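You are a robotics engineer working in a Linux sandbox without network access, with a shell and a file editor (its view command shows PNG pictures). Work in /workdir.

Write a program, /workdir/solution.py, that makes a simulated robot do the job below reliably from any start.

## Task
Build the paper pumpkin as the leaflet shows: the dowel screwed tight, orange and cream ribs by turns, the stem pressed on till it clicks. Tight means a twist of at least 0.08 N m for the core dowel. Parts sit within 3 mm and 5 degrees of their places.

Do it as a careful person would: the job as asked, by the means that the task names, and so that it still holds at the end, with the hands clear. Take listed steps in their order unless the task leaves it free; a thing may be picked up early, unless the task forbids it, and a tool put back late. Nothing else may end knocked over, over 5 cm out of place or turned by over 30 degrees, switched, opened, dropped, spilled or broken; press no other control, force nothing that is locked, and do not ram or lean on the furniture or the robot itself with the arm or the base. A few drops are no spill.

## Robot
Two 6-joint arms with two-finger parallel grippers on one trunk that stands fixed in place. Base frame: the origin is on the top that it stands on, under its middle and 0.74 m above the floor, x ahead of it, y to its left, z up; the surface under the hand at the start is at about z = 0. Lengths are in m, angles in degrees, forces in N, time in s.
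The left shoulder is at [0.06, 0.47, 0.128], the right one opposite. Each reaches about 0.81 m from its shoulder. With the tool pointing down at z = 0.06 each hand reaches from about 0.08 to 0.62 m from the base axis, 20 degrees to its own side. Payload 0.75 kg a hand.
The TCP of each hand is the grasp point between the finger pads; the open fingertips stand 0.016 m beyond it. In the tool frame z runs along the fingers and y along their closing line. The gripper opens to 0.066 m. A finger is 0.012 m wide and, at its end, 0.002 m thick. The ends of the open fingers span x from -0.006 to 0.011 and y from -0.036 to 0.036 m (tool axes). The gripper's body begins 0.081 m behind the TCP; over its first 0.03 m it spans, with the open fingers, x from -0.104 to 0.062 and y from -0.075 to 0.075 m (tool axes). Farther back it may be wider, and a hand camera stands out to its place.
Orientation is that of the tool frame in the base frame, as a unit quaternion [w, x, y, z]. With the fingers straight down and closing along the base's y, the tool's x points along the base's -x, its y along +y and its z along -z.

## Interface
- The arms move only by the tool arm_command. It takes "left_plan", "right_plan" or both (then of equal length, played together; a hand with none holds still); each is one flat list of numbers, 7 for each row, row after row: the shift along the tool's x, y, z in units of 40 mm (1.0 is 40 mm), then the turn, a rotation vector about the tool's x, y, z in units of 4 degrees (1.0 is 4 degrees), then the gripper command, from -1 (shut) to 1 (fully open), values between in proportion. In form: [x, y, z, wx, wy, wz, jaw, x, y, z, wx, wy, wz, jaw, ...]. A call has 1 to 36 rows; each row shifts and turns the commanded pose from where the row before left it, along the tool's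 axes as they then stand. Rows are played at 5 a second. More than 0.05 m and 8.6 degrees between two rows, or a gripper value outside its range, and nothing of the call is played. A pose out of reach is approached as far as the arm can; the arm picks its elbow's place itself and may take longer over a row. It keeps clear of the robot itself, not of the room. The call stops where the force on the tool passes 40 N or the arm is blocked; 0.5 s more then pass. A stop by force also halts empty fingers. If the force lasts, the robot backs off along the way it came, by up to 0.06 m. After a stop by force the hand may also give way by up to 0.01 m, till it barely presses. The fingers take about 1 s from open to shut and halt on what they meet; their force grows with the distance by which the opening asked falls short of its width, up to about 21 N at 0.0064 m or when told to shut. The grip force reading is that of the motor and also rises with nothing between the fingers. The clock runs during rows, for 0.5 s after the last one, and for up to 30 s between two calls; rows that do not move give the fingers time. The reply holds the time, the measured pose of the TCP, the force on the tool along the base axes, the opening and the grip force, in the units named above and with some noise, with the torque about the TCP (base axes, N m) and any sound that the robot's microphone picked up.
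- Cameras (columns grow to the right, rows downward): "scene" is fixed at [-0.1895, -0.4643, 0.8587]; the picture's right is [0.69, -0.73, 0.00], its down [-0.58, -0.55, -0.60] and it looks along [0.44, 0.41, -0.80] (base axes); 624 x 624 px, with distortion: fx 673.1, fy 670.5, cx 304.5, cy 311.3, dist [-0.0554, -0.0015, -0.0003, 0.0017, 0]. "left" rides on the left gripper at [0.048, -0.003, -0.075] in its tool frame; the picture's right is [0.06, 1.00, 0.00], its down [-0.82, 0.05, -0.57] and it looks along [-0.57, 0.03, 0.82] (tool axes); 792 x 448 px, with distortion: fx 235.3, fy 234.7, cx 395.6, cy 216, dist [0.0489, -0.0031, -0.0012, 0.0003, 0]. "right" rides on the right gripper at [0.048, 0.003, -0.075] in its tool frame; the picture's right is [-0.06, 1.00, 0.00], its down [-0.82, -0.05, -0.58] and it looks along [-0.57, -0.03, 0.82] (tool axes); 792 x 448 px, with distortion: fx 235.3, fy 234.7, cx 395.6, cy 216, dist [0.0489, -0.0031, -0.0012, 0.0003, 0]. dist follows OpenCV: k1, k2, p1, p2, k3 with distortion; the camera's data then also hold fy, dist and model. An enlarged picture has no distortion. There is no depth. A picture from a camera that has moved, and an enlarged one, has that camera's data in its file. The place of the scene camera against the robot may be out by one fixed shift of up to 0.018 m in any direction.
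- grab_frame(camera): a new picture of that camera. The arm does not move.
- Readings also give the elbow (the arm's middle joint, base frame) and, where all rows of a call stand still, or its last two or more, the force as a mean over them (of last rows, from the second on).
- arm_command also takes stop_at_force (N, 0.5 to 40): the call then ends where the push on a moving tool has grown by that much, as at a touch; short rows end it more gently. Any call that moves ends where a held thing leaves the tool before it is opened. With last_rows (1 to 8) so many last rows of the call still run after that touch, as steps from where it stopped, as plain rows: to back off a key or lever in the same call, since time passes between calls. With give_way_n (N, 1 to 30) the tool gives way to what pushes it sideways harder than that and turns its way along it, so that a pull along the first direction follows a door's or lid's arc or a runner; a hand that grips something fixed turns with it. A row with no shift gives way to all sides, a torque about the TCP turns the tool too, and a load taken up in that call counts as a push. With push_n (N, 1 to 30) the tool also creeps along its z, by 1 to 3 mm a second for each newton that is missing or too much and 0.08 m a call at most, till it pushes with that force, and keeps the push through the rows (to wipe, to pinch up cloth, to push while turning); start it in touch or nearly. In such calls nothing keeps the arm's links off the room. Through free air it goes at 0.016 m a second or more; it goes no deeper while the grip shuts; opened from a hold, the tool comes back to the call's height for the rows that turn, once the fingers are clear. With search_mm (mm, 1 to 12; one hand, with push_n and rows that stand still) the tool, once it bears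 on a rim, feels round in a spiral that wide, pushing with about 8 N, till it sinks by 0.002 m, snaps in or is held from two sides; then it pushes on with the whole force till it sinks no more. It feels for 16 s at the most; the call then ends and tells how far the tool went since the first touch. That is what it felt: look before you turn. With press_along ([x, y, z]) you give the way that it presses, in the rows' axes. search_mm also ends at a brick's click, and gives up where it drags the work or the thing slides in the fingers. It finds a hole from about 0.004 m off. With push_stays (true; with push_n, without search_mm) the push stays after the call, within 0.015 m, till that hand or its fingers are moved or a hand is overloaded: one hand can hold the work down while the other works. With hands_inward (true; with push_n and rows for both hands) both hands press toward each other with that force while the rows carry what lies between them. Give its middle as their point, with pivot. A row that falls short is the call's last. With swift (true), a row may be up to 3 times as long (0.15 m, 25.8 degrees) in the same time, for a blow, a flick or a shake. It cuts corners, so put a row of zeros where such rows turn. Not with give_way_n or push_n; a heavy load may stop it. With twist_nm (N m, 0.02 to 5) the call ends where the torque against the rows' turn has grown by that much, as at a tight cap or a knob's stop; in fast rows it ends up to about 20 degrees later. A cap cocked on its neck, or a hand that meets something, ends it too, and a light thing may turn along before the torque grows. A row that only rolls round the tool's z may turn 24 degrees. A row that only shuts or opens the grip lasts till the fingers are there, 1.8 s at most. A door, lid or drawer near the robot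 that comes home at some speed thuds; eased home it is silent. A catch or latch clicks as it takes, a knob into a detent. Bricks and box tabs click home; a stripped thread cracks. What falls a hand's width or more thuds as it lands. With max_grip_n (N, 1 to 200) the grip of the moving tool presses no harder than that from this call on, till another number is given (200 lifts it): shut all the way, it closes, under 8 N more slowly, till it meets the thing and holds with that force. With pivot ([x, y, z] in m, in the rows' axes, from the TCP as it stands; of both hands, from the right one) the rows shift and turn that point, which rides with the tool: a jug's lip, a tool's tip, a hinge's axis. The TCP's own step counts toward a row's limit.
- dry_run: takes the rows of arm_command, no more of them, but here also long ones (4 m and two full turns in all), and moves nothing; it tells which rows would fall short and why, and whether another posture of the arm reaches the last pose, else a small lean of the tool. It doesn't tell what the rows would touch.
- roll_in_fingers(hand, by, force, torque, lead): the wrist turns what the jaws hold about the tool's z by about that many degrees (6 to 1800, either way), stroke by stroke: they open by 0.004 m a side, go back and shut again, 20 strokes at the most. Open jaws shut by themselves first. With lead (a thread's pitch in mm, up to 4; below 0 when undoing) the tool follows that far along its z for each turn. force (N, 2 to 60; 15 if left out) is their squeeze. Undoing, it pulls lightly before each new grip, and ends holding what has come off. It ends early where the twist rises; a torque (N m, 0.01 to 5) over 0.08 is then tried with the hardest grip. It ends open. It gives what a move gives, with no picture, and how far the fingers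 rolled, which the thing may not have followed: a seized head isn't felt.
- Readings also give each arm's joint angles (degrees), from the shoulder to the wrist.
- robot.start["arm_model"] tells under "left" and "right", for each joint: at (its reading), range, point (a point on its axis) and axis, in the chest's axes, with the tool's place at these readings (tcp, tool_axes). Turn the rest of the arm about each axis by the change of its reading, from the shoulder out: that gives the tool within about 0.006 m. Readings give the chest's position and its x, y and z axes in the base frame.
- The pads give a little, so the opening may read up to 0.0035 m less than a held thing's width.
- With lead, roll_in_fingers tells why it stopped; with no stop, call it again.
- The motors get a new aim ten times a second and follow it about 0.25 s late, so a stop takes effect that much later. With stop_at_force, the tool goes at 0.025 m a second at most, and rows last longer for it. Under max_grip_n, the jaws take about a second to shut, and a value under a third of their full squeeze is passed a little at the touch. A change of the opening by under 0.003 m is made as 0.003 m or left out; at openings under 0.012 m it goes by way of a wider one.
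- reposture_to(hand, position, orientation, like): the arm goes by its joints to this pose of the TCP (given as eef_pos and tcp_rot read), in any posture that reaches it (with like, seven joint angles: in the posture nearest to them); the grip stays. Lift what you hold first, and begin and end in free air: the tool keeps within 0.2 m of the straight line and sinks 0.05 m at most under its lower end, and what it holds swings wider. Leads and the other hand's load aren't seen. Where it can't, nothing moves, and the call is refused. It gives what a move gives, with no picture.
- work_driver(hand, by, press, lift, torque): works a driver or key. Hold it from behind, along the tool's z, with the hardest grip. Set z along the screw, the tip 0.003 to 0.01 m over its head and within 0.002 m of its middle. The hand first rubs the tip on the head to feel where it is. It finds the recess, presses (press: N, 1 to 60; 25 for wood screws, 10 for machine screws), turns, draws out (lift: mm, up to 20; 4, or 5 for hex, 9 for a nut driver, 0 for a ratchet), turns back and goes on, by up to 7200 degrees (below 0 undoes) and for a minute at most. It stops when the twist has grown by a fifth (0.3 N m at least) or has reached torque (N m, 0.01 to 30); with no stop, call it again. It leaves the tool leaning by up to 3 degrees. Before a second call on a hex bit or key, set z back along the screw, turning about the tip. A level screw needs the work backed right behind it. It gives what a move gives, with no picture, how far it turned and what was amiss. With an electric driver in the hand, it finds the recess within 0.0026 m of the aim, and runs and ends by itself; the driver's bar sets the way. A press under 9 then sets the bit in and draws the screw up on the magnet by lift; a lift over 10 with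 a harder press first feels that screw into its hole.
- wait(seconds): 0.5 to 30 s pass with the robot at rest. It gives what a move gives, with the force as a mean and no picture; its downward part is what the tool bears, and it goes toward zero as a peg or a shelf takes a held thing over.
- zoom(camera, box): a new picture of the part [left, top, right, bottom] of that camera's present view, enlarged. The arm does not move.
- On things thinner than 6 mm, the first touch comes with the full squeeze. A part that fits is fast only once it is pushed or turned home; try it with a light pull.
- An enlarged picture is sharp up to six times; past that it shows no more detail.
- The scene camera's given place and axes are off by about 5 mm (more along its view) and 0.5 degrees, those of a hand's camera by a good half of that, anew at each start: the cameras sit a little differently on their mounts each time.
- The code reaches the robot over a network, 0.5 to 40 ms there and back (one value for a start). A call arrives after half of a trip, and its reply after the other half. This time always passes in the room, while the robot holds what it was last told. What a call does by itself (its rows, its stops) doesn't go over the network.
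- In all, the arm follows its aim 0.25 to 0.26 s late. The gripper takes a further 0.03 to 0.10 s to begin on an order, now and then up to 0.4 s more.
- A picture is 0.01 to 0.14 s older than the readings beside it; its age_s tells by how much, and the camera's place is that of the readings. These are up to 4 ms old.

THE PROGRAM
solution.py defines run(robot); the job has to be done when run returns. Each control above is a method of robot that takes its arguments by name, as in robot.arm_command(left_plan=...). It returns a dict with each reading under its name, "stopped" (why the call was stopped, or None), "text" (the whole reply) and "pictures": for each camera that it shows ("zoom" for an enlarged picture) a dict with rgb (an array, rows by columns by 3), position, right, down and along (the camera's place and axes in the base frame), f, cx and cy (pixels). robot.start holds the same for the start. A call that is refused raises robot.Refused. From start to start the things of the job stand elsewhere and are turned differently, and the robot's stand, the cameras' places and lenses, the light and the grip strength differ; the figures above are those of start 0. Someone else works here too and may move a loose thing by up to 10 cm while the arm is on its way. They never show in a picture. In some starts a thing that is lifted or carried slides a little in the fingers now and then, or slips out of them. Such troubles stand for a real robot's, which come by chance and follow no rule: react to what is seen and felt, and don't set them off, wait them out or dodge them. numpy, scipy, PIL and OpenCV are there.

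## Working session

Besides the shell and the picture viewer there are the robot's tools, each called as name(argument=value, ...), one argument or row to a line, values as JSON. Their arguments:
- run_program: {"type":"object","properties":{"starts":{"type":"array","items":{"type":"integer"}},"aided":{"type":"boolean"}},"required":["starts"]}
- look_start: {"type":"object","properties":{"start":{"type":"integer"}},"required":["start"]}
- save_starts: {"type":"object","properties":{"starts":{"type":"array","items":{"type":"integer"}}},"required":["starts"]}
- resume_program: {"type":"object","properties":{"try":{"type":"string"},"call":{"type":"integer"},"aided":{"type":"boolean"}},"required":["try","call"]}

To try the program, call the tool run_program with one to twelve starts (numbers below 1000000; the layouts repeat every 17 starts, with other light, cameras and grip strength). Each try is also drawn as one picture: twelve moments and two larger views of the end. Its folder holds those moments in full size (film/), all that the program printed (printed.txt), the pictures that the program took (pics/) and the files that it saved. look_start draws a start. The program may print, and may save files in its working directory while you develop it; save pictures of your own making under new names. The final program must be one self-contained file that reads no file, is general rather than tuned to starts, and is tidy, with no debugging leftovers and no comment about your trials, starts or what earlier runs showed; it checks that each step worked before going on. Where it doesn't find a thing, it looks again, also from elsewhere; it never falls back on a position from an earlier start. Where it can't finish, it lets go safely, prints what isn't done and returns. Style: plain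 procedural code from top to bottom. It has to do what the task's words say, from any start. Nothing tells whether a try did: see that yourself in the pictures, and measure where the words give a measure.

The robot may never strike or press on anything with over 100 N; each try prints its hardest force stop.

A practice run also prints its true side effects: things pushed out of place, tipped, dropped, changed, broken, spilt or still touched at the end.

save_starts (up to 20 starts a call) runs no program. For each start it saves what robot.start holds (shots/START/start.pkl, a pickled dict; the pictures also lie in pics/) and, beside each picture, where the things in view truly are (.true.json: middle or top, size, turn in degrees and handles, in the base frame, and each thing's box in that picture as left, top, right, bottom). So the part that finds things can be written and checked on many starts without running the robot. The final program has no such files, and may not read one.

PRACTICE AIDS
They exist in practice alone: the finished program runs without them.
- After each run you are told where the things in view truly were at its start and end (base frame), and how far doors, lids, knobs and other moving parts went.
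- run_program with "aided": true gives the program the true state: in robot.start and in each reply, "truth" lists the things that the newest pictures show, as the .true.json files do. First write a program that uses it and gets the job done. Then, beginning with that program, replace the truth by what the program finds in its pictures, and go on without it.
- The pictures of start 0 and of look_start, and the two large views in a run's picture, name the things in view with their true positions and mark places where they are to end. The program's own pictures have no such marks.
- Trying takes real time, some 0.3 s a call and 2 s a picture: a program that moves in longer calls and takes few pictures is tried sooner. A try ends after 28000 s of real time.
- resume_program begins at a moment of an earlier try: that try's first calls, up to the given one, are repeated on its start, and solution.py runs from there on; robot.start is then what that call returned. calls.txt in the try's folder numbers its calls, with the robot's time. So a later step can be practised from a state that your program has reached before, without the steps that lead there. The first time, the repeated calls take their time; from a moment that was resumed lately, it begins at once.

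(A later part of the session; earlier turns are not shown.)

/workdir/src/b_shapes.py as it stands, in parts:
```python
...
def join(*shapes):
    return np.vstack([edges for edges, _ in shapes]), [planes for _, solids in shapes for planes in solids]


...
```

run_program(
  starts=[0,1,7,9,12,2],
)

```text
start 0: the program ran to its end; ended at 153 s after 80 calls; force stops 0; side effects: none; picture: runs/034_start0/film.png
truly, at the start (base frame, m): pumpkin plinth middle [0.384, -0.026, 0.016], turned -70.0 degrees; orange pumpkin rib middle [0.274, 0.162, 0.062], turned -89.0 degrees; cream pumpkin rib middle [0.317, -0.248, 0.062], turned -90.0 degrees; orange pumpkin rib middle [0.317, 0.163, 0.062], turned -89.0 degrees; cream pumpkin rib middle [0.36, -0.248, 0.062], turned -90.0 degrees; orange pumpkin rib middle [0.36, 0.164, 0.062], turned -89.0 degrees; cream pumpkin rib middle [0.403, -0.248, 0.062], turned -90.0 degrees; orange pumpkin rib middle [0.403, 0.165, 0.062], turned -89.0 degrees; cream pumpkin rib middle [0.446, -0.248, 0.062], turned -90.0 degrees; orange pumpkin rib middle [0.446, 0.166, 0.062], turned -89.0 degrees; cream pumpkin rib middle [0.489, -0.249, 0.062], turned -90.0 degrees; pumpkin crown middle [0.229, 0.055, 0.004], turned -142.0 degrees; pumpkin leaf middle [0.216, -0.343, 0.002], turned -9.0 degrees; pumpkin leaf middle [0.402, -0.353, 0.022], turned -90.0 degrees; core dowel middle [0.402, 0.277, 0.07], turned 91.0 degrees; pumpkin stem middle [0.495, -0.436, 0.01], turned 177.0 degrees
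truly, at the end (base frame, m): pumpkin plinth middle [0.384, -0.026, 0.016], turned -70.0 degrees; orange pumpkin rib middle [0.274, 0.162, 0.062], turned -89.0 degrees; cream pumpkin rib middle [0.317, -0.248, 0.062], turned -90.0 degrees; orange pumpkin rib middle [0.317, 0.163, 0.062], turned -89.0 degrees; cream pumpkin rib middle [0.36, -0.248, 0.062], turned -90.0 degrees; orange pumpkin rib middle [0.36, 0.164, 0.062], turned -89.0 degrees; cream pumpkin rib middle [0.403, -0.248, 0.062], turned -90.0 degrees; orange pumpkin rib middle [0.403, 0.165, 0.062], turned -89.0 degrees; cream pumpkin rib middle [0.446, -0.248, 0.062], turned -90.0 degrees; orange pumpkin rib middle [0.446, 0.166, 0.062], turned -89.0 degrees; cream pumpkin rib middle [0.489, -0.249, 0.062], turned -90.0 degrees; pumpkin crown middle [0.229, 0.055, 0.004], turned -142.0 degrees; pumpkin leaf middle [0.216, -0.343, 0.002], turned -9.0 degrees; pumpkin leaf middle [0.402, -0.353, 0.022], turned -90.0 degrees; core dowel middle [0.402, 0.277, 0.07], turned 91.0 degrees; pumpkin stem middle [0.495, -0.436, 0.01], turned 177.0 degrees

start 1: the program ran to its end; ended at 175 s after 85 calls; force stops 0; side effects: none; picture: runs/034_start1/film.png
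truly, at the start (base frame, m): pumpkin plinth middle [0.309, -0.056, 0.016], turned -103.0 degrees; orange pumpkin rib middle [0.237, 0.142, 0.062], turned -88.0 degrees; cream pumpkin rib middle [0.221, -0.268, 0.062], turned -81.0 degrees; orange pumpkin rib middle [0.28, 0.144, 0.062], turned -88.0 degrees; cream pumpkin rib middle [0.264, -0.261, 0.062], turned -81.0 degrees; orange pumpkin rib middle [0.323, 0.145, 0.062], turned -88.0 degrees; cream pumpkin rib middle [0.306, -0.254, 0.062], turned -81.0 degrees; orange pumpkin rib middle [0.366, 0.146, 0.062], turned -88.0 degrees; cream pumpkin rib middle [0.349, -0.248, 0.062], turned -81.0 degrees; orange pumpkin rib middle [0.409, 0.148, 0.062], turned -88.0 degrees; cream pumpkin rib middle [0.391, -0.241, 0.062], turned -81.0 degrees; pumpkin crown middle [0.24, 0.311, 0.018], turned -3.0 degrees; pumpkin leaf middle [0.245, -0.444, 0.014], turned -83.0 degrees; pumpkin leaf middle [0.322, -0.358, 0.022], turned -81.0 degrees; core dowel middle [0.364, 0.259, 0.07], turned 92.0 degrees; pumpkin stem middle [0.482, -0.39, 0.017], turned 81.0 degrees
truly, at the end (base frame, m): pumpkin plinth middle [0.309, -0.056, 0.016], turned -103.0 degrees; orange pumpkin rib middle [0.237, 0.142, 0.062], turned -88.0 degrees; cream pumpkin rib middle [0.221, -0.268, 0.062], turned -81.0 degrees; orange pumpkin rib middle [0.28, 0.144, 0.062], turned -88.0 degrees; cream pumpkin rib middle [0.264, -0.261, 0.062], turned -81.0 degrees; orange pumpkin rib middle [0.323, 0.145, 0.062], turned -88.0 degrees; cream pumpkin rib middle [0.306, -0.254, 0.062], turned -81.0 degrees; orange pumpkin rib middle [0.366, 0.146, 0.062], turned -88.0 degrees; cream pumpkin rib middle [0.349, -0.248, 0.062], turned -81.0 degrees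; orange pumpkin rib middle [0.409, 0.148, 0.062], turned -88.0 degrees; cream pumpkin rib middle [0.391, -0.241, 0.062], turned -81.0 degrees; pumpkin crown middle [0.24, 0.311, 0.018], turned -3.0 degrees; pumpkin leaf middle [0.245, -0.444, 0.014], turned -83.0 degrees; pumpkin leaf middle [0.322, -0.358, 0.022], turned -81.0 degrees; core dowel middle [0.364, 0.259, 0.07], turned 92.0 degrees; pumpkin stem middle [0.482, -0.39, 0.017], turned 81.0 degrees

start 7: the program ran to its end; ended at 160 s after 79 calls; force stops 0; side effects: none; picture: runs/034_start7/film.png
truly, at the start (base frame, m): pumpkin plinth middle [0.283, -0.025, 0.016], turned -104.0 degrees; orange pumpkin rib middle [0.217, 0.144, 0.062], turned -80.0 degrees; cream pumpkin rib middle [0.21, -0.258, 0.062], turned -87.0 degrees; orange pumpkin rib middle [0.259, 0.151, 0.062], turned -80.0 degrees; cream pumpkin rib middle [0.253, -0.256, 0.062], turned -87.0 degrees; orange pumpkin rib middle [0.301, 0.159, 0.062], turned -80.0 degrees; cream pumpkin rib middle [0.296, -0.254, 0.062], turned -87.0 degrees; orange pumpkin rib middle [0.344, 0.166, 0.062], turned -80.0 degrees; cream pumpkin rib middle [0.339, -0.252, 0.062], turned -87.0 degrees; orange pumpkin rib middle [0.386, 0.174, 0.062], turned -80.0 degrees; cream pumpkin rib middle [0.382, -0.25, 0.062], turned -87.0 degrees; pumpkin crown middle [0.201, 0.319, 0.015], turned -21.0 degrees; pumpkin leaf middle [0.222, -0.368, 0.022], turned 176.0 degrees; pumpkin leaf middle [0.301, -0.359, 0.022], turned -87.0 degrees; core dowel middle [0.326, 0.277, 0.07], turned 100.0 degrees; pumpkin stem middle [0.359, -0.454, 0.017], turned -114.0 degrees
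truly, at the end (base frame, m): pumpkin plinth middle [0.283, -0.025, 0.016], turned -104.0 degrees; orange pumpkin rib middle [0.217, 0.144, 0.062], turned -80.0 degrees; cream pumpkin rib middle [0.21, -0.258, 0.062], turned -87.0 degrees; orange pumpkin rib middle [0.259, 0.151, 0.062], turned -80.0 degrees; cream pumpkin rib middle [0.253, -0.256, 0.062], turned -87.0 degrees; orange pumpkin rib middle [0.301, 0.159, 0.062], turned -80.0 degrees; cream pumpkin rib middle [0.296, -0.254, 0.062], turned -87.0 degrees; orange pumpkin rib middle [0.344, 0.166, 0.062], turned -80.0 degrees; cream pumpkin rib middle [0.339, -0.252, 0.062], turned -87.0 degrees; orange pumpkin rib middle [0.386, 0.174, 0.062], turned -80.0 degrees; cream pumpkin rib middle [0.382, -0.25, 0.062], turned -87.0 degrees; pumpkin crown middle [0.201, 0.319, 0.015], turned -21.0 degrees; pumpkin leaf middle [0.222, -0.368, 0.022], turned 176.0 degrees; pumpkin leaf middle [0.301, -0.359, 0.022], turned -87.0 degrees; core dowel middle [0.326, 0.277, 0.07], turned 100.0 degrees; pumpkin stem middle [0.359, -0.454, 0.017], turned -114.0 degrees

start 9: the program ran to its end; ended at 168 s after 85 calls; force stops 0; side effects: none; picture: runs/034_start9/film.png
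truly, at the start (base frame, m): pumpkin plinth middle [0.343, -0.044, 0.016], turned -88.0 degrees; orange pumpkin rib middle [0.287, 0.158, 0.062], turned -90.0 degrees; cream pumpkin rib middle [0.26, -0.259, 0.062], turned -84.0 degrees; orange pumpkin rib middle [0.33, 0.158, 0.062], turned -90.0 degrees; cream pumpkin rib middle [0.302, -0.255, 0.062], turned -84.0 degrees; orange pumpkin rib middle [0.373, 0.158, 0.062], turned -90.0 degrees; cream pumpkin rib middle [0.345, -0.25, 0.062], turned -84.0 degrees; orange pumpkin rib middle [0.416, 0.158, 0.062], turned -90.0 degrees; cream pumpkin rib middle [0.388, -0.245, 0.062], turned -84.0 degrees; orange pumpkin rib middle [0.459, 0.158, 0.062], turned -90.0 degrees; cream pumpkin rib middle [0.431, -0.241, 0.062], turned -84.0 degrees; pumpkin crown middle [0.449, 0.065, 0.004], turned 97.0 degrees; pumpkin leaf middle [0.244, -0.448, 0.011], turned -132.0 degrees; pumpkin leaf middle [0.356, -0.354, 0.022], turned -84.0 degrees; core dowel middle [0.418, 0.27, 0.07], turned 90.0 degrees; pumpkin stem middle [0.49, -0.407, 0.01], turned -114.0 degrees
truly, at the end (base frame, m): pumpkin plinth middle [0.343, -0.044, 0.016], turned -88.0 degrees; orange pumpkin rib middle [0.287, 0.158, 0.062], turned -90.0 degrees; cream pumpkin rib middle [0.26, -0.259, 0.062], turned -84.0 degrees; orange pumpkin rib middle [0.33, 0.158, 0.062], turned -90.0 degrees; cream pumpkin rib middle [0.302, -0.255, 0.062], turned -84.0 degrees; orange pumpkin rib middle [0.373, 0.158, 0.062], turned -90.0 degrees; cream pumpkin rib middle [0.345, -0.25, 0.062], turned -84.0 degrees; orange pumpkin rib middle [0.416, 0.158, 0.062], turned -90.0 degrees; cream pumpkin rib middle [0.388, -0.245, 0.062], turned -84.0 degrees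; orange pumpkin rib middle [0.459, 0.158, 0.062], turned -90.0 degrees; cream pumpkin rib middle [0.431, -0.241, 0.062], turned -84.0 degrees; pumpkin crown middle [0.449, 0.065, 0.004], turned 97.0 degrees; pumpkin leaf middle [0.244, -0.448, 0.011], turned -132.0 degrees; pumpkin leaf middle [0.356, -0.354, 0.022], turned -84.0 degrees; core dowel middle [0.418, 0.27, 0.07], turned 90.0 degrees; pumpkin stem middle [0.49, -0.407, 0.01], turned -114.0 degrees

start 12: the program ran to its end; ended at 183 s after 95 calls; force stops 0; side effects: none; picture: runs/034_start12/film.png
truly, at the start (base frame, m): pumpkin plinth middle [0.292, -0.06, 0.016], turned -73.0 degrees; orange pumpkin rib middle [0.214, 0.174, 0.062], turned -106.0 degrees; cream pumpkin rib middle [0.238, -0.245, 0.062], turned -98.0 degrees; orange pumpkin rib middle [0.255, 0.162, 0.062], turned -106.0 degrees; cream pumpkin rib middle [0.28, -0.251, 0.062], turned -98.0 degrees; orange pumpkin rib middle [0.296, 0.151, 0.062], turned -106.0 degrees; cream pumpkin rib middle [0.323, -0.257, 0.062], turned -98.0 degrees; orange pumpkin rib middle [0.338, 0.139, 0.062], turned -106.0 degrees; cream pumpkin rib middle [0.365, -0.263, 0.062], turned -98.0 degrees; orange pumpkin rib middle [0.379, 0.128, 0.062], turned -106.0 degrees; cream pumpkin rib middle [0.408, -0.269, 0.062], turned -98.0 degrees; pumpkin crown middle [0.273, 0.066, 0.004], turned -160.0 degrees; pumpkin leaf middle [0.171, -0.334, 0.002], turned 114.0 degrees; pumpkin leaf middle [0.308, -0.361, 0.022], turned -98.0 degrees; core dowel middle [0.37, 0.247, 0.07], turned 74.0 degrees; pumpkin stem middle [0.383, -0.341, 0.035], turned -119.0 degrees
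truly, at the end (base frame, m): pumpkin plinth middle [0.292, -0.06, 0.016], turned -73.0 degrees; orange pumpkin rib middle [0.214, 0.174, 0.062], turned -106.0 degrees; cream pumpkin rib middle [0.238, -0.245, 0.062], turned -98.0 degrees; orange pumpkin rib middle [0.255, 0.162, 0.062], turned -106.0 degrees; cream pumpkin rib middle [0.28, -0.251, 0.062], turned -98.0 degrees; orange pumpkin rib middle [0.296, 0.151, 0.062], turned -106.0 degrees; cream pumpkin rib middle [0.323, -0.257, 0.062], turned -98.0 degrees; orange pumpkin rib middle [0.338, 0.139, 0.062], turned -106.0 degrees; cream pumpkin rib middle [0.365, -0.263, 0.062], turned -98.0 degrees; orange pumpkin rib middle [0.379, 0.128, 0.062], turned -106.0 degrees; cream pumpkin rib middle [0.408, -0.269, 0.062], turned -98.0 degrees; pumpkin crown middle [0.273, 0.066, 0.004], turned -160.0 degrees; pumpkin leaf middle [0.171, -0.334, 0.002], turned 114.0 degrees; pumpkin leaf middle [0.308, -0.361, 0.022], turned -98.0 degrees; core dowel middle [0.37, 0.247, 0.07], turned 74.0 degrees; pumpkin stem middle [0.383, -0.341, 0.035], turned -119.0 degrees

start 2: the program ran to its end; ended at 170 s after 80 calls; force stops 0; side effects: none; picture: runs/034_start2/film.png
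truly, at the start (base frame, m): pumpkin plinth middle [0.3, -0.072, 0.016], turned -87.0 degrees; orange pumpkin rib middle [0.237, 0.158, 0.062], turned -90.0 degrees; cream pumpkin rib middle [0.237, -0.248, 0.062], turned -90.0 degrees; orange pumpkin rib middle [0.28, 0.158, 0.062], turned -90.0 degrees; cream pumpkin rib middle [0.28, -0.248, 0.062], turned -90.0 degrees; orange pumpkin rib middle [0.323, 0.158, 0.062], turned -90.0 degrees; cream pumpkin rib middle [0.323, -0.248, 0.062], turned -90.0 degrees; orange pumpkin rib middle [0.366, 0.158, 0.062], turned -90.0 degrees; cream pumpkin rib middle [0.366, -0.248, 0.062], turned -90.0 degrees; orange pumpkin rib middle [0.409, 0.158, 0.062], turned -90.0 degrees; cream pumpkin rib middle [0.409, -0.248, 0.062], turned -90.0 degrees; pumpkin crown middle [0.421, 0.056, 0.004], turned 72.0 degrees; pumpkin leaf middle [0.239, -0.374, 0.022], turned 23.0 degrees; pumpkin leaf middle [0.323, -0.353, 0.022], turned -90.0 degrees; core dowel middle [0.368, 0.27, 0.07], turned 90.0 degrees; pumpkin stem middle [0.413, -0.429, 0.017], turned 143.0 degrees
truly, at the end (base frame, m): pumpkin plinth middle [0.3, -0.072, 0.016], turned -87.0 degrees; orange pumpkin rib middle [0.237, 0.158, 0.062], turned -90.0 degrees; cream pumpkin rib middle [0.237, -0.248, 0.062], turned -90.0 degrees; orange pumpkin rib middle [0.28, 0.158, 0.062], turned -90.0 degrees; cream pumpkin rib middle [0.28, -0.248, 0.062], turned -90.0 degrees; orange pumpkin rib middle [0.323, 0.158, 0.062], turned -90.0 degrees; cream pumpkin rib middle [0.323, -0.248, 0.062], turned -90.0 degrees; orange pumpkin rib middle [0.366, 0.158, 0.062], turned -90.0 degrees; cream pumpkin rib middle [0.366, -0.248, 0.062], turned -90.0 degrees; orange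 pumpkin rib middle [0.409, 0.158, 0.062], turned -90.0 degrees; cream pumpkin rib middle [0.409, -0.248, 0.062], turned -90.0 degrees; pumpkin crown middle [0.421, 0.056, 0.004], turned 72.0 degrees; pumpkin leaf middle [0.239, -0.374, 0.022], turned 23.0 degrees; pumpkin leaf middle [0.323, -0.353, 0.022], turned -90.0 degrees; core dowel middle [0.368, 0.27, 0.07], turned 90.0 degrees; pumpkin stem middle [0.413, -0.429, 0.017], turned 143.0 degrees
```

```bash
cd /workdir; for s in 0 1 7 9 12 2; do echo "== $s"; awk '/MARK cal/{f=1} f' runs/034_start$s/log.txt | python3 -c "
import sys,re
out={}
for l in sys.stdin:
    m=re.match(r'\d+ t\d+ track (\d+) \w+ (.*?) (none|[\d.]+) \d+ \[',l)
    if m: out.setdefault(m[2],[]).append(m[3][1:] if m[3][0]=='0' else m[3])
    elif 'zeros' not in l and 'rack' not in l and 'plinth' not in l: print(l[:150].rstrip())
for k,v in out.items(): print(k,' '.join(v))"; done
```

```text
== 0
48 t97 MARK cal
80 t153 MARK found
80 t153 crown None [198.6 49.8 1.4 | yaw -177.0 tilt 0.1]
80 t153 leaf 1 None [165.9 -345.8 1.7 | yaw -7.9 tilt 5.1]
80 t153 leaf 2 None [379.8 -327.7 19.7 | yaw -89.2 tilt 0.3]
80 t153 stem None [475.3 -420.4 11.4 | yaw -4.2 tilt 92.7]
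crown .97 .94 .97
leaf 1 .96 .98 .98 .66 .76 .66
leaf 2 .91 .98 .96 .61 .72 .69
stem .94 .91 .96 .48 .47 .54
== 1
47 t96 MARK cal
85 t174 MARK found
85 t174 crown None [253.4 314.5 15.3 | yaw 146.9 tilt 38.6]
85 t174 leaf 1 None [334.7 -325.1 19.1 | yaw -80.8 tilt 0.4]
85 t174 leaf 2 None [260.7 -412.6 22.4 | yaw -82.9 tilt 23.2]
85 t174 stem None [499.2 -384.4 -0.3 | yaw -115.8 tilt 0.6]
crown .94 .94 .96
leaf 1 .96 .93 .96 .75 .56 .38
leaf 2 .60 .70 .86 .91 .88 .96
stem .95 .99 .92 .54 .22 .12
== 7
47 t103 MARK cal
79 t160 MARK found
79 t160 crown None [234.8 324.8 12.8 | yaw -59.0 tilt 29.3]
79 t160 leaf 1 None [272.8 -365.1 18.9 | yaw 175.0 tilt 0.3]
79 t160 leaf 2 None [323.8 -327.8 19.2 | yaw -88.6 tilt 0.3]
79 t160 stem None [380.1 -451.3 0.2 | yaw 126.2 tilt 0.3]
crown .98 .98 .95
leaf 1 .92 .95 .95 .78 .57 .69
leaf 2 .96 .94 .91 .77 .59 .65
stem .97 .92 .86 .62 .27 .23
== 9
49 t105 MARK cal
85 t168 MARK found
85 t168 crown None [456.2 74.5 1.0 | yaw 169.6 tilt 0.4]
85 t168 leaf 1 None [365.3 -319.1 18.7 | yaw -83.2 tilt 0.5]
85 t168 leaf 2 None [273.8 -420.6 16.4 | yaw -131.2 tilt 25.4]
85 t168 stem None [486.4 -391.0 10.4 | yaw -130.7 tilt 92.4]
leaf 1 .94 .96 .93 .85 .62 .59
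leaf 2 .93 .92 .90 .81 .58 .69
stem .92 .94 .94 .54 .40 .58
crown .99 .97 .99
== 12
47 t100 MARK cal
95 t183 MARK found
95 t183 crown None [274.8 69.3 1.0 | yaw 164.6 tilt 0.2]
95 t183 leaf 1 None [185.3 -357.8 1.5 | yaw 114.5 tilt 4.8]
95 t183 leaf 2 None [314.8 -331.5 19.3 | yaw -98.0 tilt 0.5]
95 t183 stem None [385.8 -338.5 18.6 | yaw -115.0 tilt 0.1]
crown .97 .96 .97
stem .31 .11 .27 .12 .42 .14 .31 .04 none none .26 .13 none none .09 .15 .52 .40 .26 .95 .92 .94
leaf 1 .94 .95 .96 .70 .67 .60
leaf 2 .98 .94 .92 .79 .57 .60
== 2
50 t104 MARK cal
80 t170 MARK found
80 t170 crown None [421.5 59.8 0.9 | yaw 108.4 tilt 0.2]
80 t170 leaf 1 None [214.7 -382.3 19.0 | yaw 23.1 tilt 0.4]
80 t170 leaf 2 None [324.9 -322.7 19.6 | yaw -89.8 tilt 0.5]
80 t170 stem None [415.3 -426.3 -0.3 | yaw 47.5 tilt 0.4]
crown .97 .95 .99
leaf 1 .92 .97 .94 .59 .58 .64
leaf 2 .88 .93 .93 .53 .69 .75
stem .45 .27 .32 .96 .91 .82
```

```bash
cd /workdir && for s in 0 1 7 9 12 2; do grep -h "zeros\|plinth None" runs/034_start$s/log.txt | cut -d' ' -f3- | cut -c1-150; done
```

```text
left zeros [ 2.04 -0.24 -0.33 -3.08  1.01 -1.88] foot [-37.18  -5.89  -1.82  -0.54   0.37   0.08] cam [ 41.26  -0.83 -69.99] sd [0.4  0.3  0.34]
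right zeros [ 1.21 -0.67  0.34 -0.01 -1.74 -3.  ] foot [-23.72 -10.08  -0.46  -0.05   0.35   0.05] cam [ 49.35   5.17 -74.74] sd [0.37 0.3  0.35]
plinth None [355.5 -29.7 -0.0 | yaw 2.8 tilt 0.0]
left zeros [ 0.3  -0.16  0.05  0.09 -2.56 -0.28] foot [ 3.02  5.27 -0.68 -0.19  0.06  0.01] cam [ 49.6   -6.14 -79.12] sd [0.4  0.29 0.37]
right zeros [ 1.15 -0.39 -0.03 -2.56 -3.16  6.05] foot [ 6.5   4.25 -0.48 -0.06  0.39  0.05] cam [ 49.47  -0.8  -73.99] sd [0.39 0.37 0.48]
plinth None [324.9 -50.6 -0.0 | yaw 5.1 tilt 0.0]
left zeros [-0.9  -0.24  0.1   0.16 -0.11 -1.51] foot [36.28  9.58 -0.46 -0.06  0.14 -0.04] cam [ 47.31  -3.31 -72.84] sd [0.35 0.26 0.31]
right zeros [-1.89 -0.33  0.68  2.67  0.31  4.89] foot [24.59  5.74  0.48  0.13 -0.05 -0.08] cam [ 48.56   1.48 -77.71] sd [0.39 0.33 0.37]
plinth None [311.7 -20.9 -0.0 | yaw 3.3 tilt 0.0]
left zeros [-0.33 -0.63 -0.22  3.66 -0.03  0.2 ] foot [ 0.47  1.61 -1.79  0.13  0.58 -0.02] cam [ 51.12  -8.08 -74.67] sd [0.38 0.3  0.35]
right zeros [-0.22  0.04 -0.11  3.28 -3.24 -1.06] foot [ 2.    0.14  0.1   0.38  0.09 -0.01] cam [ 45.35  -0.03 -74.6 ] sd [0.33 0.24 0.33]
plinth None [352.0 -36.0 -0.0 | yaw -15.2 tilt 0.0]
left zeros [-0.23 -0.2   0.12  0.89  1.96  1.07] foot [ 7.79  2.79 -0.09  0.06  0.13 -0.01] cam [ 49.59  -5.67 -79.99] sd [0.35 0.25 0.29]
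right zeros [ 1.42 -0.08  0.18 -4.42  1.56 -2.82] foot [ 9.3   4.89  0.66 -0.41  0.    0.06] cam [ 47.81   4.73 -75.65] sd [0.36 0.31 0.36]
plinth None [294.4 -58.0 -0.0 | yaw -1.4 tilt 0.0]
left zeros [-0.8   0.07 -0.2   2.92  1.62  1.43] foot [ 3.5   1.43 -0.7   0.19 -0.12 -0.03] cam [ 50.19  -5.2  -78.91] sd [0.37 0.31 0.32]
right zeros [ 2.49  0.53  0.13 -7.22  0.31 -2.42] foot [ 3.98  6.47  0.45 -0.23 -0.66  0.1 ] cam [ 48.19   5.19 -74.28] sd [0.37 0.27 0.47]
plinth None [300.5 -69.1 -0.0 | yaw -15.2 tilt 0.0]
```

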